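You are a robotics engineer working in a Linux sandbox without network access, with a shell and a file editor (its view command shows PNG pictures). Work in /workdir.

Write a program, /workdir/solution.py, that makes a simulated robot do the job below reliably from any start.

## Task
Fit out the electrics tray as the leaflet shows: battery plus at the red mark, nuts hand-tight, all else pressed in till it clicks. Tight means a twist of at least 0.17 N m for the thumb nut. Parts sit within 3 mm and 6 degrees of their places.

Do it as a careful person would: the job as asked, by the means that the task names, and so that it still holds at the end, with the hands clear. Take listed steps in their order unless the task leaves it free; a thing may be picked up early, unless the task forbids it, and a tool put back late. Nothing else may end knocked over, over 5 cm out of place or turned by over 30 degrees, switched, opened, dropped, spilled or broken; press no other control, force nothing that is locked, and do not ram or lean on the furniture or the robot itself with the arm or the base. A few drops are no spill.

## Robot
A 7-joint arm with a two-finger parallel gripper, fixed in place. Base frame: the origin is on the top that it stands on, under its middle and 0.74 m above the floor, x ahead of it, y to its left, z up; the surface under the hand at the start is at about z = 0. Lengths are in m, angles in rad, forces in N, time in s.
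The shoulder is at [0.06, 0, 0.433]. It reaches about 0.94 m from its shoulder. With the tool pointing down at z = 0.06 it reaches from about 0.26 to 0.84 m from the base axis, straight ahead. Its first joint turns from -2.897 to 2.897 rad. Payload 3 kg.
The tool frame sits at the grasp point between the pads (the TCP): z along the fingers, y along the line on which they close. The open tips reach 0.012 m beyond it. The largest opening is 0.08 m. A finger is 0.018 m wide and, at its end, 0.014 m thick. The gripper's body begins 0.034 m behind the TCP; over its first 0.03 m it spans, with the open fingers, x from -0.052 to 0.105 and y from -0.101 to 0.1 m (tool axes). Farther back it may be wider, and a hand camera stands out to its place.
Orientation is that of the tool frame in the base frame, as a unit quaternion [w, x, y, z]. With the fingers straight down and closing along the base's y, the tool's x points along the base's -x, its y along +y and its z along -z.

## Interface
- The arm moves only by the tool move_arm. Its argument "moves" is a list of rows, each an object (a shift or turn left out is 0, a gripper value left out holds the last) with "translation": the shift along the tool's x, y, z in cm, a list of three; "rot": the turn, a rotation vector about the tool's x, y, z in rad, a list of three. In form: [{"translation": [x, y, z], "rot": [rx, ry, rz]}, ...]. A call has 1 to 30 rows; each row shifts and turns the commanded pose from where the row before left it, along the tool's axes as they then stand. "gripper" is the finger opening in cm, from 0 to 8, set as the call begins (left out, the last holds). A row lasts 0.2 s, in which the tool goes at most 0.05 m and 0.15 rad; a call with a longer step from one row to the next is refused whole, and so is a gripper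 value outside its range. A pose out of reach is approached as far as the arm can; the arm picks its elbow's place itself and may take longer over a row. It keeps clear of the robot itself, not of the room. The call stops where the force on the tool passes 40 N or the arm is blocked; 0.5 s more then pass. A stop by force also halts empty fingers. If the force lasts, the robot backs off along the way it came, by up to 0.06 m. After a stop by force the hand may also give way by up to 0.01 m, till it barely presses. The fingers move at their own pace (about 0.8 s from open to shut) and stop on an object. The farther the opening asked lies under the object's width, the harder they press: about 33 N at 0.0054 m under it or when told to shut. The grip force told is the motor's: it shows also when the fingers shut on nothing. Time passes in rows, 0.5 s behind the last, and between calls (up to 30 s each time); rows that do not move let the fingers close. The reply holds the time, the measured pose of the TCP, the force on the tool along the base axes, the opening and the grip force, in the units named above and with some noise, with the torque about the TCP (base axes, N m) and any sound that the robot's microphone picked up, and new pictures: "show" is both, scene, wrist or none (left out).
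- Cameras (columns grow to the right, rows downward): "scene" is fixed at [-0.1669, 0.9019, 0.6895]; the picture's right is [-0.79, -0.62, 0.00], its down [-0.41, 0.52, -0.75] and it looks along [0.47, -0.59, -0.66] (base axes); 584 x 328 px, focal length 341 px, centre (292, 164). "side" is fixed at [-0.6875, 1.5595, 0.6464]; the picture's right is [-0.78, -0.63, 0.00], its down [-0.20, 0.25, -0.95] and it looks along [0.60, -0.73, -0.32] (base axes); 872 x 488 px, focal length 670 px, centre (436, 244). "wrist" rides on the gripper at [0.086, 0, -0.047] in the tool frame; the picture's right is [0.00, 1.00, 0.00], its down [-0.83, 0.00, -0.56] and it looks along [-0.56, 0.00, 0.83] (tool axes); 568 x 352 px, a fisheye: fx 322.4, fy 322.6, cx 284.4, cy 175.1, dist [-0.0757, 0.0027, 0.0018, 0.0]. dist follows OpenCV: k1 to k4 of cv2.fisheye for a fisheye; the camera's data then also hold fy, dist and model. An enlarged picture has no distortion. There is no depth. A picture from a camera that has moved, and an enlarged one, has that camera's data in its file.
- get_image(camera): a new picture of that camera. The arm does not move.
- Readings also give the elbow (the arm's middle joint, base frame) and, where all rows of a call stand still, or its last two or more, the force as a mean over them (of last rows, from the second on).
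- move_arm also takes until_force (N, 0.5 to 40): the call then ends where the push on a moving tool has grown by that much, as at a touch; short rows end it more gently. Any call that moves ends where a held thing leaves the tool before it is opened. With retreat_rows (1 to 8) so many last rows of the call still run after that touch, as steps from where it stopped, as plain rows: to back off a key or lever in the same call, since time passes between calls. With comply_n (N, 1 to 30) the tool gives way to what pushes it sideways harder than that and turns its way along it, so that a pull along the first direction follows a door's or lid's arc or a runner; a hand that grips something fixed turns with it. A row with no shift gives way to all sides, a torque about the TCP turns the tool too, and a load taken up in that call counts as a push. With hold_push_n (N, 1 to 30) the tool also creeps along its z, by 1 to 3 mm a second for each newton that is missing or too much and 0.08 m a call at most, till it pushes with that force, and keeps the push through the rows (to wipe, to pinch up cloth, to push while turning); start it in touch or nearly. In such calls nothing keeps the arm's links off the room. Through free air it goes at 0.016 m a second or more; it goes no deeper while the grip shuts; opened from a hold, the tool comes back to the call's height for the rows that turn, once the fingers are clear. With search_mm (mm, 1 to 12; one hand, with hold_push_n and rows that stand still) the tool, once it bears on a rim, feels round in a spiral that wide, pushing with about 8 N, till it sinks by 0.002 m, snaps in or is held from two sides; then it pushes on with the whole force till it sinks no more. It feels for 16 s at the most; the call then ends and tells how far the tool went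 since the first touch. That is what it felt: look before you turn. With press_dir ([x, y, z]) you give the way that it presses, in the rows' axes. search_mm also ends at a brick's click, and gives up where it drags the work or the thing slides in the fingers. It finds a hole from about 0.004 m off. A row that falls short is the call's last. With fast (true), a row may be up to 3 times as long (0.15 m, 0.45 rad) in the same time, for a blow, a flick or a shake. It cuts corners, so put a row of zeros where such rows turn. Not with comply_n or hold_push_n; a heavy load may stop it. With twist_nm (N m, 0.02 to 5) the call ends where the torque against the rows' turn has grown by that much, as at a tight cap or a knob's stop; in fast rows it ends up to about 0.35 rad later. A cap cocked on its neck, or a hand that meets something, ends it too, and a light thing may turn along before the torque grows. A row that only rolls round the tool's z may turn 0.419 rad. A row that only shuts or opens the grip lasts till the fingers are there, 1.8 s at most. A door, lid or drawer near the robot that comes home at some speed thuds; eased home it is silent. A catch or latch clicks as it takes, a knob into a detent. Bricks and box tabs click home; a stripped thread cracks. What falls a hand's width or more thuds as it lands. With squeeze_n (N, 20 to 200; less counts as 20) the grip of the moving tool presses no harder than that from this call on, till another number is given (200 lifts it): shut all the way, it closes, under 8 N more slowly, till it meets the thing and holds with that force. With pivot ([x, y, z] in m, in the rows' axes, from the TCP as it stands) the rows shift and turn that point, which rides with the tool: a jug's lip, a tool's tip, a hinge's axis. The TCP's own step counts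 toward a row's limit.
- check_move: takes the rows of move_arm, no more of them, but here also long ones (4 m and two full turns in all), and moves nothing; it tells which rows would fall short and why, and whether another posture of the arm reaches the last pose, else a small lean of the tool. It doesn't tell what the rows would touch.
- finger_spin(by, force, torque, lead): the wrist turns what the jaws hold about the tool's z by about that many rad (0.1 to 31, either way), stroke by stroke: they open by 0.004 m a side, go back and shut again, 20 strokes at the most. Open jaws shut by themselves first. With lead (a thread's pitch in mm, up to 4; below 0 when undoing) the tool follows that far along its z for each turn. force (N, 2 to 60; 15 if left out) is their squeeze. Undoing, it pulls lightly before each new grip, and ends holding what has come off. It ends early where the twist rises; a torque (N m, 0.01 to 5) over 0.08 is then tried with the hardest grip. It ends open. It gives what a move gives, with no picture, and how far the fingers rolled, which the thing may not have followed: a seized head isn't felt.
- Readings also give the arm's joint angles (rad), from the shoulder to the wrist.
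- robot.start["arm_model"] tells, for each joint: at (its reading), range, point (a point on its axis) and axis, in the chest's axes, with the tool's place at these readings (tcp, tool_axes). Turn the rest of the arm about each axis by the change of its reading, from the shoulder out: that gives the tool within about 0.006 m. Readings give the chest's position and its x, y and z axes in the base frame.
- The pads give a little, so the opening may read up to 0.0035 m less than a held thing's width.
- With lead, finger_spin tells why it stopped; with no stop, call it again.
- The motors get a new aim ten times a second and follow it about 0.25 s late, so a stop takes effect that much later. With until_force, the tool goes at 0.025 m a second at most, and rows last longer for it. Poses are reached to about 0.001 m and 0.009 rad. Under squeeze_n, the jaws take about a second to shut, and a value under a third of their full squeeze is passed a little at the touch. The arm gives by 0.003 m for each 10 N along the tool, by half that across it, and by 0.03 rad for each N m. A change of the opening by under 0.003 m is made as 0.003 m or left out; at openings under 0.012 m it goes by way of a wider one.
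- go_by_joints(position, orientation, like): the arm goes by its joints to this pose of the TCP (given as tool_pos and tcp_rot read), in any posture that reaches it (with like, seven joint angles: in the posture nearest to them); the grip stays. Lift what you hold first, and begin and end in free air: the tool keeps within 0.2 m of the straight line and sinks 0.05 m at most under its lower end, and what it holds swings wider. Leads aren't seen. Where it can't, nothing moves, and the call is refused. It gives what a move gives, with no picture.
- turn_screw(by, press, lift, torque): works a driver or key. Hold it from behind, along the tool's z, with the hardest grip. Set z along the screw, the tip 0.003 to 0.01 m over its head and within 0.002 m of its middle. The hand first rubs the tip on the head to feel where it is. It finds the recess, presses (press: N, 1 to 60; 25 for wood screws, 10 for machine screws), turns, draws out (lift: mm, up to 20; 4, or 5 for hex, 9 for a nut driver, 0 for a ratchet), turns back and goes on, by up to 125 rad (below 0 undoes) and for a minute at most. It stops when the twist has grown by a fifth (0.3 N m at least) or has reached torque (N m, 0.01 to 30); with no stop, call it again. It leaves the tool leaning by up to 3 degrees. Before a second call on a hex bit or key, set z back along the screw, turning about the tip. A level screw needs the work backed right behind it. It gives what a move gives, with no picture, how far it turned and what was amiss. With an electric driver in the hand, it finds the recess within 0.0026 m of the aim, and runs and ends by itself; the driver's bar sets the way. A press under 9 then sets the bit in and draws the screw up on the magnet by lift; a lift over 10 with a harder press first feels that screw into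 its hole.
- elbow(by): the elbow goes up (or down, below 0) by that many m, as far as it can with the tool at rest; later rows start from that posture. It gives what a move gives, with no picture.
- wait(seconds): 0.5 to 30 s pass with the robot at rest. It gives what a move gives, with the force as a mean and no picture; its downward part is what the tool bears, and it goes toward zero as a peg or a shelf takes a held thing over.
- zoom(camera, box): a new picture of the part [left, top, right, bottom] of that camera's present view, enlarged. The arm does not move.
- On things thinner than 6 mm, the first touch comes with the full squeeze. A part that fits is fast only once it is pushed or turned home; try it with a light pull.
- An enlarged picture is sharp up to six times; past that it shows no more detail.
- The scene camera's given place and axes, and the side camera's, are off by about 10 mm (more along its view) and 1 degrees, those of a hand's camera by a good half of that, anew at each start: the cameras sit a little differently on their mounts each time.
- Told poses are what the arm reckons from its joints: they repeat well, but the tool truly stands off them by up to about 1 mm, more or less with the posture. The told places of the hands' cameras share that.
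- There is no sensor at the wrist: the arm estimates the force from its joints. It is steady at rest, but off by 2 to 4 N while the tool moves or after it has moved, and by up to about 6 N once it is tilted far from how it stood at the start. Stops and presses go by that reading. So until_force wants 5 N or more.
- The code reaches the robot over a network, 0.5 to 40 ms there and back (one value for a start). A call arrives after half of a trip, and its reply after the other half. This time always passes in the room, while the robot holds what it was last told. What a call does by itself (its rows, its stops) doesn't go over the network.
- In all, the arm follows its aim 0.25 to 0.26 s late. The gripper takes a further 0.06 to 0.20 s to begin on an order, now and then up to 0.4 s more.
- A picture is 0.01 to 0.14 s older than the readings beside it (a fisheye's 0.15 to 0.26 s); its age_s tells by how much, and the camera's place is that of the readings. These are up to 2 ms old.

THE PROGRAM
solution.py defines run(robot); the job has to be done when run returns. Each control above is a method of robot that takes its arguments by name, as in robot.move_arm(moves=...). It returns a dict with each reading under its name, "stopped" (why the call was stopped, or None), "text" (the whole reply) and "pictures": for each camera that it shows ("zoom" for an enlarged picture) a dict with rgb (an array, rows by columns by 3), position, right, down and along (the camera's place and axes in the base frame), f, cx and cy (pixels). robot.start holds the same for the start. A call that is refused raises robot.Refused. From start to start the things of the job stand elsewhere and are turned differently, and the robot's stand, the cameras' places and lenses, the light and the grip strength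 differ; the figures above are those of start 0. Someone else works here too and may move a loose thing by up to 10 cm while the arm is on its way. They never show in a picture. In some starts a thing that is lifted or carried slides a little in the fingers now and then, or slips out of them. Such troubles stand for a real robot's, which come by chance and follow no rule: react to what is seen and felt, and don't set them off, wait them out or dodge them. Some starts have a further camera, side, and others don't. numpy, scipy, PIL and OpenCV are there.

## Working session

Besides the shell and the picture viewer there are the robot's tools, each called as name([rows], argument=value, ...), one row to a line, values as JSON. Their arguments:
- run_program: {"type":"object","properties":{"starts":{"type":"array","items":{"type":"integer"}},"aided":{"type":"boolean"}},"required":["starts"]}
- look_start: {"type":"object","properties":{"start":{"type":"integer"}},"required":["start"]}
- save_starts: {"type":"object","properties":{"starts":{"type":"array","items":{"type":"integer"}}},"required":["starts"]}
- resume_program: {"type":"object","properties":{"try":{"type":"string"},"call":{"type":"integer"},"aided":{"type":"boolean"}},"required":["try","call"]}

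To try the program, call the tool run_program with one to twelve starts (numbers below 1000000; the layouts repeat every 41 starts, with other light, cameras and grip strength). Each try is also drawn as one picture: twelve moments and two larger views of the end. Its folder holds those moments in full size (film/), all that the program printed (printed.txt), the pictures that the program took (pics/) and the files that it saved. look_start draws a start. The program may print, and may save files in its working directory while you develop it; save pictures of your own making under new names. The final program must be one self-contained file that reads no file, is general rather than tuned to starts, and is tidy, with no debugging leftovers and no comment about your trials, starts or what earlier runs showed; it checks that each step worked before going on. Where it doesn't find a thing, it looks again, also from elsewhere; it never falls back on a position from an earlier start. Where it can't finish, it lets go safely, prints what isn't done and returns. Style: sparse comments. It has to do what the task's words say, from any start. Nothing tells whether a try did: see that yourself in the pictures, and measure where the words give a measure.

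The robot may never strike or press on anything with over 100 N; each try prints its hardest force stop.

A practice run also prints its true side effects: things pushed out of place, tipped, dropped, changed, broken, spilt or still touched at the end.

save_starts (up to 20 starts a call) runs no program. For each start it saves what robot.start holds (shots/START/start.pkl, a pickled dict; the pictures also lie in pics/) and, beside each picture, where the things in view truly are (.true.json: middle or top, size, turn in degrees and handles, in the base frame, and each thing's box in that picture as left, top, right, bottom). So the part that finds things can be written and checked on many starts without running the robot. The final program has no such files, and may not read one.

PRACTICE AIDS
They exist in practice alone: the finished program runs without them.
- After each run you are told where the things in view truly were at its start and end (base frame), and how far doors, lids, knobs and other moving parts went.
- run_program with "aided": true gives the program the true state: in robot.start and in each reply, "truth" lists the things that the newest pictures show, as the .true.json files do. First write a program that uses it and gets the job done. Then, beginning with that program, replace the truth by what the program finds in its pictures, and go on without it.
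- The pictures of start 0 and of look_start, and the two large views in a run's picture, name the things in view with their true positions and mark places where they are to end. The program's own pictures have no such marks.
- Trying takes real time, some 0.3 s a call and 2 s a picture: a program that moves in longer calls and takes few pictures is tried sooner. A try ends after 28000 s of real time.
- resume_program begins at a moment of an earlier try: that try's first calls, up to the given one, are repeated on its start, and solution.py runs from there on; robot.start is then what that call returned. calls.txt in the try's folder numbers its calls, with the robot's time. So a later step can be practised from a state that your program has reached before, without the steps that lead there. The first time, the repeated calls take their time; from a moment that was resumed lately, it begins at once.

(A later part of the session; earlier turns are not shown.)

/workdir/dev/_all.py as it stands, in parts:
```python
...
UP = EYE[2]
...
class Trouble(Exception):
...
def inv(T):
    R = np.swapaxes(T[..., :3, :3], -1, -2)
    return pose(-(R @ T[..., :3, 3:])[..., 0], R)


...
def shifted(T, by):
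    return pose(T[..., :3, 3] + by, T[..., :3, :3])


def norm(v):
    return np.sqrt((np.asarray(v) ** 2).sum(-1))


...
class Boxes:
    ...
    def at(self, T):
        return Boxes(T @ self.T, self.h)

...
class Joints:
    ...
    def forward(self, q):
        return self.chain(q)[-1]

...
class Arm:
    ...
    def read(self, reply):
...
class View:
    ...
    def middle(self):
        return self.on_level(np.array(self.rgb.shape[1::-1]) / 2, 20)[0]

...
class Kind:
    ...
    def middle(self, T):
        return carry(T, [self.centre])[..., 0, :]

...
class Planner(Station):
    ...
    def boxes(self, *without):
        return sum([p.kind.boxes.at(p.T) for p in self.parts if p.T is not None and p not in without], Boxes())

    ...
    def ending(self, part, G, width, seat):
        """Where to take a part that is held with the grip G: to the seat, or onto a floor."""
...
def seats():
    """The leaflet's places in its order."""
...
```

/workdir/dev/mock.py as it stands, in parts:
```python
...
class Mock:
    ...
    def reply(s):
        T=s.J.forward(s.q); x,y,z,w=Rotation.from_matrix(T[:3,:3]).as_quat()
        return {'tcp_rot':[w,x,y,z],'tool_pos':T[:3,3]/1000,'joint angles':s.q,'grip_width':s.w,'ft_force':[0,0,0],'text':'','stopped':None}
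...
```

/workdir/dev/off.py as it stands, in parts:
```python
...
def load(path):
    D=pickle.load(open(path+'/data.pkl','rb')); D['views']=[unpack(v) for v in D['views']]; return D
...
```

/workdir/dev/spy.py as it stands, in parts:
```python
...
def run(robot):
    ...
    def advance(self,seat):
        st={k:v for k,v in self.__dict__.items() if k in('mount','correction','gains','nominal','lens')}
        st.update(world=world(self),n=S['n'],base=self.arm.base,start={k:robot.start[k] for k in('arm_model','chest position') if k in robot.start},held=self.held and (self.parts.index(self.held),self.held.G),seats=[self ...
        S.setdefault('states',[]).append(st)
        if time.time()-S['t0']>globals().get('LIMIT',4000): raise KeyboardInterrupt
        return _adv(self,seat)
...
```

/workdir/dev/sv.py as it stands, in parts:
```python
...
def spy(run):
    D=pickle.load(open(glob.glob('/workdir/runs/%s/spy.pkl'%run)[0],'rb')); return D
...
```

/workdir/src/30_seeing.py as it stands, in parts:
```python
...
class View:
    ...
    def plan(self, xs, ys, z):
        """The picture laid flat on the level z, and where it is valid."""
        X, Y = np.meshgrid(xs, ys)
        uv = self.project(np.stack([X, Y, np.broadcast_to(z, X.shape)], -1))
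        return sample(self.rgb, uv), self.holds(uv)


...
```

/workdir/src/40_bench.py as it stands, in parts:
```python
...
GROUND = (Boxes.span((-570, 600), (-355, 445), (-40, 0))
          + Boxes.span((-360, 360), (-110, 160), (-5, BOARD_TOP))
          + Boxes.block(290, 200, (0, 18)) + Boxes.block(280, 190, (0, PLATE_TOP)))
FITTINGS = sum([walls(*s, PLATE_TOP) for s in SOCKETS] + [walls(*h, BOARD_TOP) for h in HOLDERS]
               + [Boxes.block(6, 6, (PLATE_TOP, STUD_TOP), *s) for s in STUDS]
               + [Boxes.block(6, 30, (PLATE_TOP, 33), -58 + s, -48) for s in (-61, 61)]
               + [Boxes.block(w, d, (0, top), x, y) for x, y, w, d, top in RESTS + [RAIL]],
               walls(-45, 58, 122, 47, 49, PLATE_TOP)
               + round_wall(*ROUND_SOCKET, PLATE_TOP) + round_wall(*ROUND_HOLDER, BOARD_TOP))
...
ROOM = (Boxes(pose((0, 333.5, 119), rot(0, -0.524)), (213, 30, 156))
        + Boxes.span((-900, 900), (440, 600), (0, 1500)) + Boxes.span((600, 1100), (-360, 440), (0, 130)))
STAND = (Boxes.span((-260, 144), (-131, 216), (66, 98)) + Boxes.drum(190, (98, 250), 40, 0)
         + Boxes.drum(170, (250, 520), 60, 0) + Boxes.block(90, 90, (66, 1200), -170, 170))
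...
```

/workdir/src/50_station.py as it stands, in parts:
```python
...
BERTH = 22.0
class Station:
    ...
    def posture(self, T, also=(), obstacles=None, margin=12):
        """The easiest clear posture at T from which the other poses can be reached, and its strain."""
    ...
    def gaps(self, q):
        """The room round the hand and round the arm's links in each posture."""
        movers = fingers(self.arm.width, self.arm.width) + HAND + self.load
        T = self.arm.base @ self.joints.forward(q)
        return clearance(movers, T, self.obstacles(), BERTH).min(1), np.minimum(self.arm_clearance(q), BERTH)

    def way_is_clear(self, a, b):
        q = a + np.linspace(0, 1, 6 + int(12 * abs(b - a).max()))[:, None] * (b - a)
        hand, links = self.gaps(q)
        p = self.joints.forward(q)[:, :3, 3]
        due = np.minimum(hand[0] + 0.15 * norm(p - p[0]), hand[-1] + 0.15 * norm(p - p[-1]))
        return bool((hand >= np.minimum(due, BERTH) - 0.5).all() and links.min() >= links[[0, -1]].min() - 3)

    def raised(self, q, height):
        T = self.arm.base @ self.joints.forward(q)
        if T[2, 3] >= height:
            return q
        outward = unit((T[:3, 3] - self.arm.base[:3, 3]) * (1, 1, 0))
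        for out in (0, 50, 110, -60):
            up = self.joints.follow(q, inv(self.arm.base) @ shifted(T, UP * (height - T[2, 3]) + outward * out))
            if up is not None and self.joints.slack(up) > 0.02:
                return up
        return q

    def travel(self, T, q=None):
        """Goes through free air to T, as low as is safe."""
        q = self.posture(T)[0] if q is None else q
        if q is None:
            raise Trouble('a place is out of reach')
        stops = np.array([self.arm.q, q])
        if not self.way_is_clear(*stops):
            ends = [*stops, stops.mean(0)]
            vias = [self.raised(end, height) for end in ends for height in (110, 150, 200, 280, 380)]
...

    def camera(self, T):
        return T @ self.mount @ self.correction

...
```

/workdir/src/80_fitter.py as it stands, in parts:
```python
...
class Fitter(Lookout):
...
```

```bash
cd /workdir; cat dev/sim.py dev/mock.py dev/sv.py dev/off.py; cat runs/034_start13/printed.txt | tail -3; cut -c1-220 runs/034_start13/log.txt | sed -n '300,345p'
```

```text
# planner-only simulation on detected poses
from det import *
def deg(P): return '%+d'%round(np.degrees(np.arccos(np.clip(-P[2,2],-1,1)))*np.sign(P[2,0]+1e-9))
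def setup(st):
    S=Planner(Mock(st if os.path.exists('/workdir/shots/%d'%st) else 0)); S.set_board(board_of(st))
    for i,d in enumerate(pickle.load(open('det_%d.pkl'%st,'rb'))):
        p=Part(ORDER[i][1]); p.T=d[1]; S.parts.append(p)
    return S
def simulate(st,only=None):
    S=setup(st); out=[]; t00=time.time(); n=0
    for k,seat in enumerate(seats()):
        cands=[p for p in S.parts if p.kind is seat.kind and not p.seat and p.T is not None]
        if not cands: continue
        part=cands[0]; log=[]; t0=time.time()
        for step in range(7 if only is None or k in only else 0):
            plan=S.next_step(part,seat)
            if plan.cost==np.inf: log.append('STUCK'); break
            p=plan.part; nm='' if p is part else '[%s]'%p.kind.name[:7]; n+=1
            if plan.push is not None: p.T=shifted(p.T,plan.push-unit(plan.push)*2.5); log.append('%spush%s:%.1f'%(nm,plan.push[:2].round(),plan.cost)); continue
            if plan.seat: log.append('%s>%s%s:%.1f'%(deg(plan.P),deg(plan.end@plan.G),'^%.0f'%(plan.end[2,3]-seat.T[2,3]) if plan.end[2,3]>seat.T[2,3]+.1 else '',plan.cost)); break
            p.moves+=1
            try: T=S.free_spot(p,plan.end,plan.G,plan.width,p.kind.middle(p.T),seat if p is part else None)
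            except Trouble: log.append('NOSPOT'); break
            p.T=T; log.append('%s%s%s>%s@%d,%d%s:%.1f'%(nm,'' if plan.flush else '~',deg(plan.P),deg(T@plan.G),*p.kind.middle(T)[:2],'U' if T[2,2]>.9 else 'L',plan.cost))
        part.T=seat.T; part.seat=seat
        if log: out.append('%s %s%s'%(seat.kind.name[:6].strip(),' '.join(log),' (%.0fs)'%(time.time()-t0) if time.time()-t0>8 else ''))
    print(st,'%.0fs'%(time.time()-t00),n,' | '.join(out),flush=True)
if __name__=='__main__':
    only=None if sys.argv[1]=='all' else list(map(int,sys.argv[1].split(',')))
    for st in sys.argv[2:]: simulate(int(st),only)
# kinematic mock of the robot for planner tests
from off import *
POSES=dict(A=(285,280,-90),B=(235,380,-90),C=(470,68,-135),D=(285,380,-90),E=(285,180,-90),F=(400,-4,-135),G=(380,-235,180),H=(380,-285,180),I=(435,103,-135))
LAY=dict(A=[0,8,11,14,18,28,39,20],B=[1,4,9,34],C=[2,7,10,13,15,22],I=[26],D=[3,5,23,24,31,33,37],E=[6,16,21,25,29,38,40],F=[12,19,30],G=[17,32],H=[36,27,35])
def board_of(s):
    k=[k for k in LAY if s%41 in LAY[k]][0]; x,y,a=POSES[k]; return pose((x,y,0),rot(2,np.radians(a)))
class Mock:
    class Refused(Exception): pass
    def __init__(s,start=0):
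        s.start=pickle.load(open('/workdir/shots/%d/start.pkl'%start,'rb'))
        s.J=Joints(s.start); s.q=np.array(s.start['joint angles']); s.w=0.08; s.log=[]
    def reply(s):
        T=s.J.forward(s.q); x,y,z,w=Rotation.from_matrix(T[:3,:3]).as_quat()
        return {'tcp_rot':[w,x,y,z],'tool_pos':T[:3,3]/1000,'joint angles':s.q,'grip_width':s.w,'ft_force':[0,0,0],'text':'','stopped':None}
    def go_by_joints(s,position,orientation,like):
        s.log.append(('j',round(float(abs(s.q-like).max()),1))); s.q=np.array(like); return s.reply()
    def wait(s,seconds): return s.reply()
    def move_arm(s,moves,gripper=None,**k):
        if gripper is not None: s.w=gripper/100
        T=s.J.forward(s.q)
        for m in moves:
            T=T@pose(np.array(m.get('translation',[0,0,0]))*10,spin(m.get('rot',[0,0,0])))
            q=s.J.follow(s.q,T)
            if q is None or s.J.slack(q)<0: s.log.append(('short',)); r=s.reply(); r['text']='fell short'; return r
            s.q=q
        s.log.append(('l',)); return s.reply()
def station(start):
    S=Station(Mock(start)); S.set_board(board_of(start)); return S
# sv.py run ids... : contact sheet of spy views with overlays
from dims import *
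KINDS={k.name:k for k in STOCK}
def spy(run):
    D=pickle.load(open(glob.glob('/workdir/runs/%s/spy.pkl'%run)[0],'rb')); return D
def getview(D,i):
    d,m=D['views'][i]; v=unpack(d); v.blockers=Boxes(*d['blockers']); v.meta=m; return v
if __name__=='__main__':
    D=spy(sys.argv[1]); ims=[]; size=int(os.environ.get('SZ',480)); ov=int(os.environ.get('OV',1))
    for a in sys.argv[2:]:
        i,*rest=a.split(':'); v=getview(D,int(i)); m=v.meta; shapes=[]
        if m.get('find'): shapes.append((KINDS[m['find'][0]].shape,m['find'][1]))
        if 'G2' in m: shapes.append((KINDS[m['held'][0]].shape,m['tool']@inv(m['G2'])))
        if ov>1: shapes.append((BENCH,np.eye(4)))
        if not ov: shapes=[]
        if rest:
            r=list(map(float,rest[0].split(',')))
            c=np.array(r[:3]) if len(r)>1 else carry(shapes[0][1],[(0,0,9)])[0] if shapes else m['tool'][:3,3]
            img=crop(v,c,r[-1],size,shapes)
        else:
            k=size/max(v.rgb.shape[:2]); img=cv2.resize(v.rgb,None,fx=k,fy=k,interpolation=cv2.INTER_AREA)
            for s,T in shapes: draw(img,v,s,T,k=k)
            img=np.pad(img,((0,size-img.shape[0]),(0,size-img.shape[1]),(0,0)))
        cv2.putText(img,a,(5,18),0,0.6,(255,255,0),2); ims.append(img)
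    n=int(os.environ.get('COLS',3)); ims+= [ims[0]*0]*(-len(ims)%n)
    save('a',np.vstack([np.hstack(ims[i:i+n]) for i in range(0,len(ims),n)]))
# offline helpers: exec the src, unpack views
import pickle, glob, time, sys
import numpy as np, cv2
def load_src():
    code=''.join(open(f).read() for f in sorted(glob.glob('/workdir/src/[0-9]*.py')))
    open('/workdir/dev/_all.py','w').write(code)
load_src()
sys.path.insert(0,'/workdir/dev')
from _all import *
import _all
def unpack(d):
    v=View.__new__(View); v.__dict__.update(d)
    v.rgb=cv2.imdecode(d['rgb'],1); v.valid=cv2.imdecode(d['valid'],0); v.blockers=Boxes(); v.gains=d.get('gains',np.ones(3,np.float32)); return v
def load(path):
    D=pickle.load(open(path+'/data.pkl','rb')); D['views']=[unpack(v) for v in D['views']]; return D
def save(name,rgb): cv2.imwrite('/workdir/viz/'+name+'.png',np.ascontiguousarray(np.clip(rgb,0,255).astype(np.uint8)[...,::-1]))
Stopped: a step could not be finished
Not fitted: 20 A fuse, 10 A fuse, 5 A fuse, fuse cover, relay, relay, flasher, regulator, ignition unit, battery, bar, thumb nut, thumb nut, red cap, black cap
robot 794 s, real 1726 s, cpu 100 s, calls 540
 410  588 next_step <15 A fuse [-116.9 -179.5    2.5]> [15 A fuse -68] = Plan(4.4 15 A fuse P=[-125.6 -179.5   15.5]/y-180,t45 seat^6 w19 ) 
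 410  588 pick Plan(4.4 15 A fuse P=[-125.6 -179.5   15.5]/y-180,t45 seat^6 w19 )
 410  588  opening [-125.6 -179.5   15.5]/y-180,t45 19.00 [0. 0. 1.] _ = 31.00 
 415  593  view 62 (568, 568) drift [-0.  0.  0.] tool [-125.9 -179.4   56.2]/y-180,t44
 415  593  sighted True Find([-115.4 -178.7    3.2] z[-1.0, -0.0, 0.06] 0.99 free) ERR[-0.8 -0.5  0.2] tilt 86/90 moved 2.4
 419  598  descend [-123.2 -179.    16.8]/y-180,t41 [0. 0. 1.] = 0.00 
 422  602 = True 
 422  602 insert [-68. -48.  31.]/y0,t-174 [15 A fuse -68]
 426  609  view 63 (568, 568) drift [-0.  -0.  -0.1] tool [-79.3 -47.6  67.9]/y0,t-38
 426  609  in_hand 0.69 shift [-1.7  0.3 -0.3] turn [ 0.  -3.2 -0.1] w17.8 ERR[-1.4 -1.4  0.2] tilt 2/10
 429  613   . move [-79.5 -48.3  53.1] F [-0.4  1.3  0.1] w17.8 ['stopped in row 7: UF']
 429  613  descend [-80.  -48.3  50.9]/y0,t-35 = 2.27 
 429  613  search [-80.  -48.3  50.9]/y0,t-35 [15 A fuse -68]
 430  621   . move [-77.9 -48.3  49.6] F [0.4 0.2 0.7] w17.8 ['the tool went since the first touch: [-0.0015, -0.0012, -0.0027]', 'stopped in row 1: it sank and bears again, or is held from two sides']
 430  621  release [-68.  -48.   26.5]/y0,t-179
 430  621   opening [-77.9 -48.3  49.6]/y-1,t-35 19.02 [0. 0. 1.] _ = 31.02 
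 432  624 = True 
 434  625 view 64 (568, 568) drift [ 0.4  0.1 -0.5] tool [-78.  -48.5  86. ]/y-1,t-35
 434  625 sighted False Find([-66.6 -47.8  35.7] z[0.13, -0.08, 0.99] 0.48 free) ERR[-3.7 -0.4 -3.3] tilt 8/35 moved 3.7
 434  625 inspect <15 A fuse [-68. -48.  36.]>
 437  629  view 65 (568, 568) drift [ 0.5  0.1 -0.1] tool [-71.7 -55.6 133.4]/y-122,t-5
 440  634  view 66 (568, 568) drift [ 0.2 -0.3 -0.1] tool [-73.5 -41.6 132.9]/y-243,t-5
 440  634  locate <15 A fuse [-68. -48.  36.]> _ 14 0.85 = Find([-57.2 -46.3  35.6] z[-0.14, -0.08, 0.99] 0.64 free) ERR[ 5.8  1.  -3.4] tilt 9/35 
 443  642  view 67 (568, 568) drift [ 0.4 -0.1 -0. ] tool [-62.5 -54.7 133.2]/y-59,t-5
 443  642  locate <15 A fuse [-68. -48.  36.]> _ 14 0.85 = Find([-56.4 -44.5  34.5] z[-0.26, -0.96, 0.0] 0.49 R) ERR[ 6.6  2.9 -4.5] tilt 89/35 
 443  642 hunt <15 A fuse None>
 449  645  view 68 (917, 1105) drift [ 0.4 -0.1 -0.2] tool [-100.6   10.1  255.8]/y-59,t-5
 453  650  view 69 (568, 1038) drift [ 0.  -0.2 -0. ] tool [ -1.5 -49.2 256.5]/y-179,t-5
 453  650  seek 15 A fuse Find([-63.  -48.4  38.7] z[0.58, -0.03, 0.81] 0.91 free)  1s
 453  650 inspect <15 A fuse [-63.  -48.4  38.7]>
 456  653  view 70 (568, 568) drift [ 0.4 -0.2  0.1] tool [-69.3 -49.1 135.4]/y-179,t-5
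 459  658  view 71 (568, 568) drift [ 0.6 -0.1  0.1] tool [-55.2 -55.1 134.9]/y-59,t-5
 459  658  locate <15 A fuse [-63.  -48.4  38.7]> _ 14 0.85 = Find([-63.2 -48.1  39.2] z[0.61, -0.08, 0.79] 0.89 free) ERR[-0.3 -0.8  0.2] tilt 38/35 
 459  658 next_step <15 A fuse [-63.2 -48.1  39.2]> [15 A fuse -68] = Plan(1.9 15 A fuse P=[-58.6 -49.3  55.3]/y-182,t-35 seat^0 w19 ) 
 459  658 pick Plan(1.9 15 A fuse P=[-58.6 -49.3  55.3]/y-182,t-35 seat^0 w19 )
 459  658  opening [-58.6 -49.3  55.3]/y-182,t-35 19.00 [0. 0. 1.] _ = 31.00 
 464  665  view 72 (568, 568) drift [ 0.6 -0.1  0.1] tool [-58.5 -49.2  95.9]/y-182,t-35
 464  665  sighted True Find([-64.1 -48.3  40.3] z[0.73, -0.05, 0.68] 0.92 free) ERR[-1.2 -0.9  1.3] tilt 47/35 moved 3.1
 464  665 = False 
 464  665 next_step <15 A fuse [-64.1 -48.3  40.3]> [15 A fuse -68] = Plan(2.0 15 A fuse P=[-56.3 -49.3  56.2]/y-1,t45 seat^0 w19 ) 
 464  665 pick Plan(2.0 15 A fuse P=[-56.3 -49.3  56.2]/y-1,t45 seat^0 w19 )
 464  665  opening [-56.3 -49.3  56.2]/y-1,t45 19.00 [0. 0. 1.] _ = 31.00 
 469  673  view 73 (568, 568) drift [ 0.6 -0.2 -0.3] tool [-56.6 -49.3  96.8]/y-1,t45
 469  673  sighted True Find([-64.1 -48.4  40.2] z[0.68, -0.04, 0.73] 0.77 free) ERR[-1.2 -1.   1.2] tilt 42/35 moved 0.9
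 473  678  descend [-57.5 -49.1  56.6]/y0,t40 [0. 0. 1.] = 0.00 
 476  682 = True 
```

```bash
cd /workdir; cut -c1-220 runs/034_start13/log.txt | sed -n '346,412p'; cat dev/det.py dev/dims.py | head -120
```

```text
 476  682 insert [-68. -48.  25.]/y0,t180 [15 A fuse -68]
 477  682  !refused go_by_joints it found no way there; nothing moved
 482  693  view 74 (568, 568) drift [ 0.6  0.  -0.1] tool [-75.1 -46.9  74.6]/y0,t-2
 482  693  in_hand 0.77 shift [ 1.  -0.1 -0.3] turn [ 0.1 -9.9  0. ] w17.9 ERR[-2.7 -1.   0.7] tilt 9/8
 485  698   . move [-71.9 -47.8  59.7] F [ 0.6  2.3 -1.6] w17.9 ['stopped in row 10: UF']
 486  699   . move [-71.9 -47.8  59.4] F [ 0.5  2.1 -1.1] w17.9 ['stopped in row 5: UF']
 486  699  descend [-71.6 -47.9  52.3]/y0,t7 = 7.11 
 486  699  search [-71.6 -47.9  52.3]/y0,t7 [15 A fuse -68]
 487  708   . move [-68.2 -48.9  56.6] F [ 0.9  1.1 -0.5] w17.9 ['the tool went since the first touch: [-0.0033, -0.0017, -0.0025]', 'stopped in row 1: it sank and bears again, or is held from two sides']
 488  709  release [-64.8 -48.7  29.3]/y0,t180
 488  709   opening [-68.2 -48.9  56.6]/y-1,t8 19.02 [0. 0. 1.] _ = 31.02 
 490  711 = True 
 492  712 view 75 (568, 568) drift [ 0.4  0.2 -0.1] tool [-67.6 -49.2  93.3]/y-1,t8
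 492  712 sighted True Find([-65.3 -48.2  39.5] z[0.27, -0.02, 0.96] 0.90 free) ERR[-0.9 -0.8  0.5] tilt 15/21 moved 3.3
 492  712 finish <15 A fuse [-65.3 -48.2  39.5]> [15 A fuse -68]
 492  712  press <15 A fuse [-65.3 -48.2  39.5]> [15 A fuse -68]
 496  720   . move [-71.8 -47.6  54.7] F [ 1.1  3.6 18.5] w0.0 ['heard: snap']
 497  722  = True 
 499  722  view 76 (568, 568) drift [ 0.4 -0.1 -0.4] tool [-68.2 -48.3  82.5]/y0,t0
 499  722  sighted True Find([-68.3 -47.9  34.2] z[-0.06, -0.03, 1.0] 0.92 free) ERR[-0.4 -1.2  0.2] tilt 3/1 moved 1.2
 499  722 next_step <10 A fuse [304.2 -10.   18.5]> [10 A fuse -88] = Plan(1.2 10 A fuse P=[298.5 -10.   35.8]/y-179,t0 seat^0 w19 ) 
 499  722 pick Plan(1.2 10 A fuse P=[298.5 -10.   35.8]/y-179,t0 seat^0 w19 )
 499  722  opening [298.5 -10.   35.8]/y-179,t0 19.00 [0. 0. 1.] _ = 31.00 
 504  732  view 77 (568, 568) drift [ 0.7 -0.5  0.4] tool [299.  -10.1  78.1]/y-179,t0
 504  732  sighted True Find([303.7  -9.9  18.7] z[0.13, -0.01, 0.99] 0.94 free) ERR[-1.1 -0.7  0.7] tilt 7/0 moved 1.8
 507  737  descend [300.3 -10.1  36.6]/y-180,t-7 [0. 0. 1.] = 0.00 
 510  741 = True 
 510  741 insert [-88. -48.  25.]/y0,t180 [10 A fuse -88]
 510  741 !insert Trouble no clear way to a place
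 510  741 recover 
 510  741 ending <10 A fuse None> [-6.1  0.  27.9]/y-180,t0 19.00 [10 A fuse -88] = Plan(0.0   seat^0  ) 
 510  741 insert [-88. -48.  25.]/y0,t180 [10 A fuse -88]
 510  741 !insert Trouble no clear way to a place
 510  741 recover 
 510  741 ending <10 A fuse None> [-6.1  0.  27.9]/y-180,t0 19.00 [10 A fuse -88] = Plan(0.0   seat^0  ) 
 510  741 insert [-88. -48.  25.]/y0,t180 [10 A fuse -88]
 510  741 !insert Trouble no clear way to a place
 510  741 recover 
 510  741 ending <10 A fuse None> [-6.1  0.  27.9]/y-180,t0 19.00 [10 A fuse -88] = Plan(0.0   seat^0  ) 
 510  741 insert [-88. -48.  25.]/y0,t180 [10 A fuse -88]
 510  741 !insert Trouble no clear way to a place
 510  741 recover 
 510  741 ending <10 A fuse None> [-6.1  0.  27.9]/y-180,t0 19.00 [10 A fuse -88] = Plan(0.0   seat^0  ) 
 510  741 insert [-88. -48.  25.]/y0,t180 [10 A fuse -88]
 510  741 !insert Trouble no clear way to a place
 510  741 recover 
 510  741 ending <10 A fuse None> [-6.1  0.  27.9]/y-180,t0 19.00 None = Plan(12.0   floor  ) 
 510  741 set_down [0. 0. 0.]/y0,t180 None
 510  741  free_spot <10 A fuse None> [0. 0. 0.]/y0,t180 [-6.1  0.  27.9]/y-180,t0 19.00 [300.6 -10.6  71.3] None = [ -80. -140.    0.]/y-202,t180 
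 512  747  !refused go_by_joints it found no way there; nothing moved
 516  752  view 78 (568, 568) drift [-0.   0.2 -0. ] tool [ -75.2 -141.4   47.1]/y-22,t0
 516  752  in_hand 0.79 shift [-0.5  0.8 -1.1] turn [-0.1  1.   0.1] w17.9 ERR[-1.6 -0.5 -0.2] tilt 0/8
 519  756   . move [ -75.7 -142.1   26.9] F [ 1.9  1.5 -0.1] w17.9 ['stopped in row 7: UF']
 520  758   . move [ -75.7 -142.3   26.9] F [ 2.4  1.1 -0.2] w17.9 ['stopped in row 3: UF']
 520  758  descend [ -75.4 -142.7   26.9]/y-22,t0 = 0.06 
 521  758  release [ -80.4 -139.6    0. ]/y-202,t180
 521  758   opening [ -75.7 -142.4   26.9]/y-22,t0 19.04 [0. 0. 1.] _ = 31.04 
 523  761 next_step <5 A fuse [258.8  13.3  11.6]> [5 A fuse -108] = Plan(10.6 5 A fuse P=[257.1  20.   22.8]/y-82,t0 floor w25 SKEW) 
 523  761 pick Plan(10.6 5 A fuse P=[257.1  20.   22.8]/y-82,t0 floor w25 SKEW)
 523  761  opening [257.1  20.   22.8]/y-82,t0 24.80 [0. 0. 1.] _ = 36.80 
 524  763 !pick Trouble no clear way to a place
 524  763 recover 
 524  763 next_step <5 A fuse [258.8  13.3  11.6]> [5 A fuse -108] = Plan(10.6 5 A fuse P=[257.1  20.   22.8]/y-82,t0 floor w25 SKEW) 
 524  763 pick Plan(10.6 5 A fuse P=[257.1  20.   22.8]/y-82,t0 floor w25 SKEW)
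 524  763  opening [257.1  20.   22.8]/y-82,t0 24.80 [0. 0. 1.] _ = 36.80 
 525  764 !pick Trouble no clear way to a place
 525  764 recover 
from dims import *
ORDER=[('battery',BATTERY),('cover',COVER),('ignition',IGNITION),('flasher',FLASHER),('regulator',REGULATOR),('relay',RELAY),('relay',RELAY),('bar',BAR),('nut',NUT),('nut',NUT),('cap',RED_CAP),('cap',BLACK_CAP)]+[('fuse%d'%a,FUSES[a]) for a in (30,15,10,10,20,5)]
def detect(st,verbose=True):
    views,tr=data(st); known=Boxes(); out=[]; msg=[]; t00=time.time()
    ign=Boxes(ROOM.T[0],ROOM.h[0]+(0,-22,0))+STAND.at(inv(board_of(st)))
    for name,kind in ORDER:
        t0=time.time(); f=search(kind,views[4:],TABLE,known,ign); dt=time.time()-t0
        if f is None: msg.append('%s NONE'%name); out.append((name,None,0,0)); continue
        known+=kind.boxes.at(f.T); out.append((name,f.T,f.share,f.resting))
        c=carry(f.T,[(kind.corners.min(0)+kind.corners.max(0))/2])[0]; tilt=np.degrees(angle_between(f.T[:3,2],UP))
        ts=[t for t in tr if t['name']==name]; m='%s %.2f %.1fs'%(name,f.share,dt); bad=f.share<0.6
        if ts:
            t=min(ts,key=lambda t:norm(t['c']-c)); e=c-t['c']; et=tilt-t['tilt']
            if norm(e)>2.2 or abs(et)>7: bad=True
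            m+=' e%s tilt %d/%d'%(e.round(1),tilt,t['tilt'])
        if bad or verbose: msg.append(m)
    print(st,'%.0fs'%(time.time()-t00),*msg,sep='\n   ' if verbose else ' | ',flush=True)
    pickle.dump(out,open('det_%d.pkl'%st,'wb'))
def kind_of(i): return ORDER[i][1]
if __name__=='__main__':
    for st in sys.argv[2:]: detect(int(st),sys.argv[1]=='v')
from mock import *
np.set_printoptions(precision=2,suppress=True,linewidth=170)
def draw(img,view,shape,T,colour=(0,255,0),off=(0,0),k=1):
    M=inv(view.T)@T; shown,rim=shape.seen_from(inv(M)[:3,3]); idx=np.nonzero(shown)[0]
    idx=idx[shape.kind[idx]!=4]; pa=Patch.__new__(Patch); pa.view=view; p,n,_=pa.outline(shape,M,idx,rim[idx])
    for u in (view.pixel(p)-off+0.5)*k-0.5:
        if abs(u).max()<1e4: cv2.circle(img,(int(round(u[0]*16)),int(round(u[1]*16))),12,colour,-1,cv2.LINE_AA,4)
def crop(view,centre,radius,size,shapes=()):
    m=carry(inv(view.T),[centre])[0]; h=radius*view.f/m[2]; lo=view.pixel(m)-h; k=size/2/h
    img=cv2.warpAffine(view.rgb,np.c_[np.eye(2)*k,(0.5-lo)*k-0.5],(size,size),flags=cv2.INTER_CUBIC)
    for shape,T in shapes: draw(img,view,shape,T,off=lo,k=k)
    return img
def fit_dims(build,x,items,spread=1.5,reaches=(2,1.5,1,0.7),refit=None):
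    """items: list of [patches,T]"""
    x=np.array(x,float); n=len(x)
    for reach in reaches:
        shape=build(x); D=[]
        for j in range(n):
            y=x.copy(); y[j]+=1e-4; s2=build(y)
            if len(s2.p)!=len(shape.p): y[j]-=2e-4; s2=build(y); D.append((s2.p-shape.p)/-1e-4)
            else: D.append((s2.p-shape.p)/1e-4)
        D=np.array(D); A=np.eye(n)/spread**2; b=np.zeros(n)
        for it in items:
            if refit is not None: it[1]=refit(shape,it[0],it[1],reach)
            patches,T=it[:2]; Js=[];rs=[];ws=[]
            for pa in patches:
                M=inv(pa.view.T)@T; m=pa.marks(shape,M,reach)
                if not m: continue
                f=lambda p,M=M:((pa.pixel(carry(M,p))*m['n']).sum(1)-m['at'])*m['mm']
                r=f(m['p']); J=[(f(m['p']+D[j][m['index']]*1e-3)-r)*1e3 for j in range(n)]
                if refit is not None: J+=[(f(m['p'],inv(pa.view.T)@moved(T,np.r_[d,0,0,0,0][:6]*1e-3 if k<2 else np.r_[0,0,0,0,0,1e-4],np.zeros(3)))-r)*1e3 for k,d in enumerate(np.eye(3)[:,:2])]
                Js.append(np.transpose(J)); rs.append(r); ws.append(m['quality']*m['weight']/(1+(r/(0.35*reach))**2)**1.5)
            if not Js: continue
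            J,r,w=np.vstack(Js),np.concatenate(rs),np.concatenate(ws); H=J.T*w@J; g=J.T*w@r
            if refit is not None:
                K=H[:n,n:]@np.linalg.inv(H[n:,n:]+1e-3*np.eye(3)); g=g[:n]-K@g[n:]; H=H[:n,:n]-K@H[n:,:n]
            A+=H; b+=g
        x-=np.linalg.solve(A,b)*1.3
    return x
def runs():
    R={}
    for p in sorted(glob.glob('/workdir/runs/*/data.pkl')):
        if int(p.split('/')[-2][:3])>=28: R[int(p.split('start')[1].split('/')[0])]=p[:-9]
    return R
def recal(D,start,shape,true_yaw=True):
    views=[v for v,t in zip(D['views'],D['tags']) if t!='find']
    base=D['base']; corr=D['corr']; zero=np.zeros(3)
    mounts=base@np.array([v.mount for v in views])
    for v in views: v.T=base@v.mount@corr; v.blockers=fingers(v.opening,v.opening).at(base@v.told)
    board=lambda x:pose((x[6],x[7],0),rot(2,x[8]))
    place=lambda x:inv(mounts@moved(np.eye(4),x,zero))@board(x)
    x=np.r_[corr[:3,3],spin_of(corr[:3,:3]),0,0,0]
    patches=[Patch(v,v.on_level(np.array(v.rgb.shape[1::-1])/2,20)[0],600,'bright',0.3) for v in views]
    x=align(shape,patches,place,[6,6,12,.015,.015,.015,30,30,.1],(9,9,7,7,5,4,3,2,1.5,1,0.7),x)
    D['corr']=moved(np.eye(4),x,zero); D['base']=inv(board(x))@base
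    for v in views: v.T=D['base']@v.mount@D['corr']; v.blockers=fingers(v.opening,v.opening).at(D['base']@v.told)
    B=inv(D['base']); Bt=board_of(start)
    print(start,(B-Bt)[:2,3],np.degrees(spin_of(B[:3,:3]@Bt[:3,:3].T)[2]).round(2),x[:3],x[3:6]*1000)
    return views,patches
import os
SHORT={'scooter battery':'battery','hold-down bar':'bar','five amp fuse':'fuse5','ten amp fuse':'fuse10','fifteen amp fuse':'fuse15','twenty amp fuse':'fuse20','thirty amp fuse':'fuse30','thumb nut':'nut','terminal cap':'cap','square relay':'relay','ignition unit':'ignition','finned regulator':'regulator','round flasher':'flasher','fuse cover':'cover'}
def truth_of(D,start):
    out={}; B=inv(board_of(start))
    for L in D['truth']:
        for l in L:
            for t in l:
                if t['name'] not in SHORT: continue
                c=carry(B,[np.array(t['centre'])*1000])[0]
                if not any(k[0]==t['name'] and norm(c-o['c'])<4 for k,o in out.items()):
                    out[t['name'],tuple(t['centre'])]=dict(name=SHORT[t['name']],c=c,yaw=np.radians(t['yaw'])+np.arctan2(B[1,0],B[0,0]),tilt=t['tilt'],ft=np.array(t['foot_top_z'])*1000)
    return list(out.values())
def data(start):
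    D=load(runs()[start]); f='/workdir/dev/cal_%d.pkl'%start
    if not os.path.exists(f):
        recal(D,start,BENCH); pickle.dump((D['base'],D['corr']),open(f,'wb'))
    D['base'],D['corr']=pickle.load(open(f,'rb'))
    views=[v for v,t in zip(D['views'],D['tags']) if t!='find']
    for v in views: v.T=D['base']@v.mount@D['corr']; v.blockers=fingers(v.opening,v.opening).at(D['base']@v.told)
    g=white_balance(views[:4])
    for v in views:
        v.gains=g; v.middle=v.on_level(np.array(v.rgb.shape[1::-1])/2,20)[0]
        pa=Patch(v,v.middle,600,'bright'); v.T=inv(fit(BENCH,[pa],np.eye(4),[.7,.7,.7,.002,.002,.002],(1.5,1,.7),v.middle))@v.T
    return views,truth_of(D,start)
def seen(views,c):
    return [v for v in views if v.holds(v.project(c+grid((-15,15),(-15,15),[0]))).all() and not v.blockers.hide(c[None],v.eye)[0]]
```

```bash
cd /workdir/dev; export OMP_NUM_THREADS=1 OPENBLAS_NUM_THREADS=1
cat > st.py <<'E'
# st.py: offline Fitter in the state of a run
from sv import *
def state(run,call,D=None):
    D=D or spy(run); st=[s for s in D['states'] if s['n']<=call][-1]; start=int(run.split('start')[1])
    M=Mock(0); M.start={**M.start,**st['start']}; M.J=Joints(M.start)
    F=Fitter(M)
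    for k in('mount','correction','gains','nominal'): setattr(F,k,st[k])
    F.arm.base=F.nominal; F.stand=STAND.at(F.nominal); F.fixed=GROUND+FITTINGS+ROOM+F.stand; F.arm.base=st['base']
    ms=[m for v,m in D['views'] if m['n']<=call]; m=ms[-1]
    world=m['world'] if m['n']>st['n'] else st['world']
    for p,(name,T,seated,sure) in zip(F.parts,world): p.T=T; p.sure=sure; p.last=None if T is None else p.kind.middle(T)
    for s,i in zip(F.seats,st['seats']):
        if i is not None: s.part=F.parts[i]; s.part.seat=s
    if st['held']: F.held=F.parts[st['held'][0]]; F.held.G=st['held'][1]; F.held.T=None; F.load=F.held.kind.boxes.at(inv(F.held.G))
    M.q=np.array(st['q'] if 'q' in st and st['n']>=m['n'] else m['q']); F.arm.read(M.reply()); F.arm.aim=F.arm.told
    F.D=D
    return F
E
cat > t30.py <<'E'
from st import *
F=state('034_start13',511); F.arm.width=17.9
print(F.arm.q,F.held.kind.name)
seat=F.seats[4]; plan=F.ending(F.held,F.held.G,19,seat); P=plan.end@F.held.G
L=shifted(P,UP*22); q=F.posture(P,[L],F.fixed)[0]; print(q)
def rep(a,b):
    qq=a+np.linspace(0,1,12)[:,None]*(b-a); h,l=F.gaps(qq); print(h.round(),l.round(), (F.arm.base@F.joints.forward(qq))[:,2,3].round())
rep(F.arm.q,q)
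stops=np.array([F.arm.q,q]); ends=[*stops,stops.mean(0)]
vias=[F.raised(end,h) for end in ends for h in (110,150,200,280,380)]
for end,(s,e) in itertools.product(ends,((0,2.1),(-.45,2.4))): vias+=[np.r_[end[0],s,0,e,end[4:]],np.r_[end[0],s,0,e,0,1.1,end[6]]]
vias=np.array(vias); print(np.c_[vias,np.transpose(F.gaps(vias)),(F.arm.base@F.joints.forward(vias))[:,2,3],[F.way_is_clear(stops[0],v) for v in vias],[F.way_is_clear(v,stops[1]) for v in vias]])
E
python3 t30.py
```

```text
[-1.12  0.5   0.17  2.72 -2.25  0.11  0.49] 10 A fuse
[ 0.37  0.6  -0.    2.39  0.    0.16 -0.43]
[19. 17.  4. 20. 19. 16. -1. -6. -6.  3.  5. 10.] [22. 22. 22. 22. 22. 22. 22. 22. 22. 22. 22. 22.] [78. 75. 73. 71. 69. 68. 68. 69. 70. 71. 73. 75.]
[[ -0.97   0.35   0.02   2.8   -2.08   0.01   0.34  22.    22.   110.     1.     0.  ]
 [ -1.06   0.12   0.25   2.99  -0.73   0.05  -0.88  22.    22.   150.     1.     0.  ]
 [ -1.46  -0.06   0.92   2.89   0.16   0.29  -1.48  22.    22.   200.01   1.     0.  ]
 [ -1.27  -0.44   0.79   2.86   0.5    0.67  -1.73  22.    22.   279.99   1.     0.  ]
 [ -0.28  -0.86  -0.34   2.91  -0.29   1.08  -1.15  22.    15.   379.95   1.     0.  ]
 [  0.37   0.49  -0.01   2.43   0.     0.23  -0.43  13.92  22.   110.     0.     0.  ]
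 [  0.37   0.37  -0.01   2.46   0.     0.31  -0.43  22.    22.   150.     0.     0.  ]
 [  0.37   0.23  -0.01   2.49  -0.     0.43  -0.42  22.    22.   200.     0.     0.  ]
 [  0.37   0.03  -0.01   2.48  -0.     0.64  -0.42  22.    22.   279.96   0.     0.  ]
 [  0.37  -0.15  -0.01   2.39  -0.     0.91  -0.42  22.    22.   380.     1.     0.  ]
 [ -0.52   0.4    0.24   2.64  -0.94   0.21  -0.14  22.    22.   110.05   0.     0.  ]
 [ -0.66   0.25   0.42   2.72  -0.7    0.28  -0.34  22.    22.   150.02   0.     0.  ]
 [ -0.79   0.04   0.65   2.78  -0.27   0.37  -0.66  22.    22.   200.     0.     0.  ]
 [ -0.71  -0.28   0.65   2.77   0.17   0.64  -0.99  22.    22.   280.     1.     0.  ]
 [ -0.64  -0.52   0.55   2.66   0.23   0.98  -1.07  22.    22.   379.98   1.     0.  ]
 [ -1.12   0.     0.     2.1   -2.25   0.11   0.49  22.    22.   482.41   1.     0.  ]
 [ -1.12   0.     0.     2.1    0.     1.1    0.49  22.    22.   414.84   1.     0.  ]
 [ -1.12  -0.45   0.     2.4   -2.25   0.11   0.49  22.    22.   570.31   1.     0.  ]
 [ -1.12  -0.45   0.     2.4    0.     1.1    0.49  22.    22.   490.16   1.     0.  ]
 [  0.37   0.     0.     2.1    0.     0.16  -0.43  22.    22.   564.14   0.     0.  ]
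 [  0.37   0.     0.     2.1    0.     1.1   -0.43  22.    22.   415.56   1.     0.  ]
 [  0.37  -0.45   0.     2.4    0.     0.16  -0.43  22.    22.   658.58   1.     0.  ]
 [  0.37  -0.45   0.     2.4    0.     1.1   -0.43  22.    22.   490.75   1.     0.  ]
 [ -0.38   0.     0.     2.1   -1.12   0.13   0.03  22.    22.   540.01   1.     0.  ]
 [ -0.38   0.     0.     2.1    0.     1.1    0.03  22.    22.   415.21   1.     0.  ]
 [ -0.38  -0.45   0.     2.4   -1.12   0.13   0.03  22.    22.   632.46   1.     0.  ]
 [ -0.38  -0.45   0.     2.4    0.     1.1    0.03  22.    22.   490.46   1.     0.  ]]
```

```bash
cd /workdir; cp -r src dev/src_v1; python3 - <<'E'
import re
def sub(f,a,b,cnt=1):
    s=open(f).read(); assert s.count(a)>=1,(f,a); open(f,'w').write(s.replace(a,b,cnt))
def between(f,a,b,new):
    s=open(f).read(); i=s.index(a); j=s.index(b,i) if b else len(s); open(f,'w').write(s[:i]+new+s[j:])
f='src/50_station.py'
between(f,'    def way_is_clear','    def raised','''    def hazard(self, a, b):
        """The cost of swinging between two postures: for passing close to things, and for carrying a load high."""
        count = 6 + max(14 * abs(b - a).max(), norm(self.joints.forward(a)[:3, 3] - self.joints.forward(b)[:3, 3]) / 22)
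        q = a + np.linspace(0, 1, int(count))[:, None] * (b - a)
        hand, links = self.gaps(q)
        if hand.min() < min(hand[0], hand[-1], 7) - 1.5 or links.min() < min(links[0], links[-1], 14) - 3:
            return np.inf
        p = self.joints.forward(q)[:, :3, 3]
        due = np.minimum(hand[0] + 0.15 * norm(p - p[0]), hand[-1] + 0.15 * norm(p - p[-1]))
        return 0.5 * (np.minimum(due, BERTH) - hand - 1).clip(0).max() + bool(len(self.load.h)) * p[:, 2].mean() / 200

''')
between(f,'    def travel','    def camera','''    def stopovers(self, ends):
        ends = [*ends, ends.mean(0)]
        stops = [self.raised(end, height) for end in ends for height in (85, 115, 150, 200, 280, 380)]
        for end, (shoulder, elbow) in itertools.product(ends, ((0, 2.1), (-0.45, 2.4))):
            stops += [np.r_[end[0], shoulder, 0, elbow, end[4:]], np.r_[end[0], shoulder, 0, elbow, 0, 1.1, end[6]]]
        stops = np.unique(stops, axis=0)
        return stops[np.minimum(*self.gaps(stops)) > 7]

    def travel(self, T, q):
        """Goes through free air to T, which the posture q reaches, as low as is safe."""
        stops = np.array([self.arm.q, q])
        if self.hazard(*stops) > 1.2:
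            stops = np.r_[stops, self.stopovers(stops)]
        costs = abs(stops[:, None] - stops).max(-1) + 0.5
        known = set()
        while True:
            onward = dijkstra(np.where(costs < np.inf, costs, 0), indices=1, return_predecessors=True)[1]
            if onward[0] < 0:
                raise Trouble('there is no clear way to a place')
            way = [0]
            while way[-1] != 1:
                way.append(onward[way[-1]])
            legs = [leg for leg in zip(way, way[1:]) if leg not in known]
            if not legs:
                break
            for i, j in legs:
                costs[i, j] = costs[j, i] = costs[i, j] + self.hazard(stops[i], stops[j])
                known |= {(i, j), (j, i)}
        for i in way[1:-1]:
            self.arm.swing(stops[i])
        self.arm.swing(q, T)

''')
E
cd dev; export OMP_NUM_THREADS=1 OPENBLAS_NUM_THREADS=1
cat > t30.py <<'E'
from st import *
F=state('034_start13',511); F.arm.width=17.9; F.robot.w=.0179
seat=F.seats[4]; plan=F.ending(F.held,F.held.G,19,seat); P=plan.end@F.held.G
L=shifted(P,UP*22); q=F.posture(P,[L],F.fixed)[0]
sw=F.arm.swing
def swing(q,T=None): print('->',q,(F.arm.base@F.joints.forward(q))[:3,3],F.hazard(F.arm.q,q)); sw(q,T)
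F.arm.swing=swing
t=time.time(); F.travel(L,q); print(time.time()-t)
E
python3 t30.py
```

```text
-> [ 0.37 -0.15 -0.01  2.39 -0.    0.91 -0.42] [-94.05 -48.   380.  ] 1.0517198857401902
-> [ 0.37  0.6  -0.    2.39  0.    0.16 -0.43] [-94.05 -48.    74.86] 3.15363026226247
1.1633524894714355
```

```bash
cd /workdir; python3 - <<'E'
def sub(f,a,b,cnt=1):
    s=open(f).read(); assert s.count(a)>=1,(f,a); open(f,'w').write(s.replace(a,b,cnt))
f='src/50_station.py'
sub(f,'''        count = 6 + max(14 * abs(b - a).max(), norm(self.joints.forward(a)[:3, 3] - self.joints.forward(b)[:3, 3]) / 22)
        q = a + np.linspace(0, 1, int(count))[:, None] * (b - a)
''','''        length = abs(b - a).max()
        count = 6 + max(14 * length, norm(self.joints.forward(a) - self.joints.forward(b)).sum() / 25)
        q = a + np.linspace(0, 1, int(count))[:, None] * (b - a)
''')
sub(f,'''        return 0.5 * (np.minimum(due, BERTH) - hand - 1).clip(0).max() + bool(len(self.load.h)) * p[:, 2].mean() / 200
''','''        height = bool(len(self.load.h)) * max(p[:, 2].mean() - 80, 0)
        return 0.5 * (np.minimum(due, BERTH) - hand - 1).clip(0).max() + length * height / 100
''')
sub(f,"if self.hazard(*stops) > 1.2:","if self.hazard(*stops) > 0.8:")
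E
cd dev; export OMP_NUM_THREADS=1 OPENBLAS_NUM_THREADS=1; python3 t30.py
```

```text
-> [-1.06  0.12  0.25  2.99 -0.73  0.05 -0.88] [285.12  37.54 150.  ] 0.5493380481859476
-> [ 0.37  0.23 -0.01  2.49 -0.    0.43 -0.42] [-94.04 -48.01 200.  ] 1.2869931447417295
-> [ 0.37  0.57 -0.01  2.4   0.    0.18 -0.43] [-94.05 -48.    85.  ] 1.0579327109547774
-> [ 0.37  0.6  -0.    2.39  0.    0.16 -0.43] [-94.05 -48.    74.86] 0.0
1.509472370147705
```

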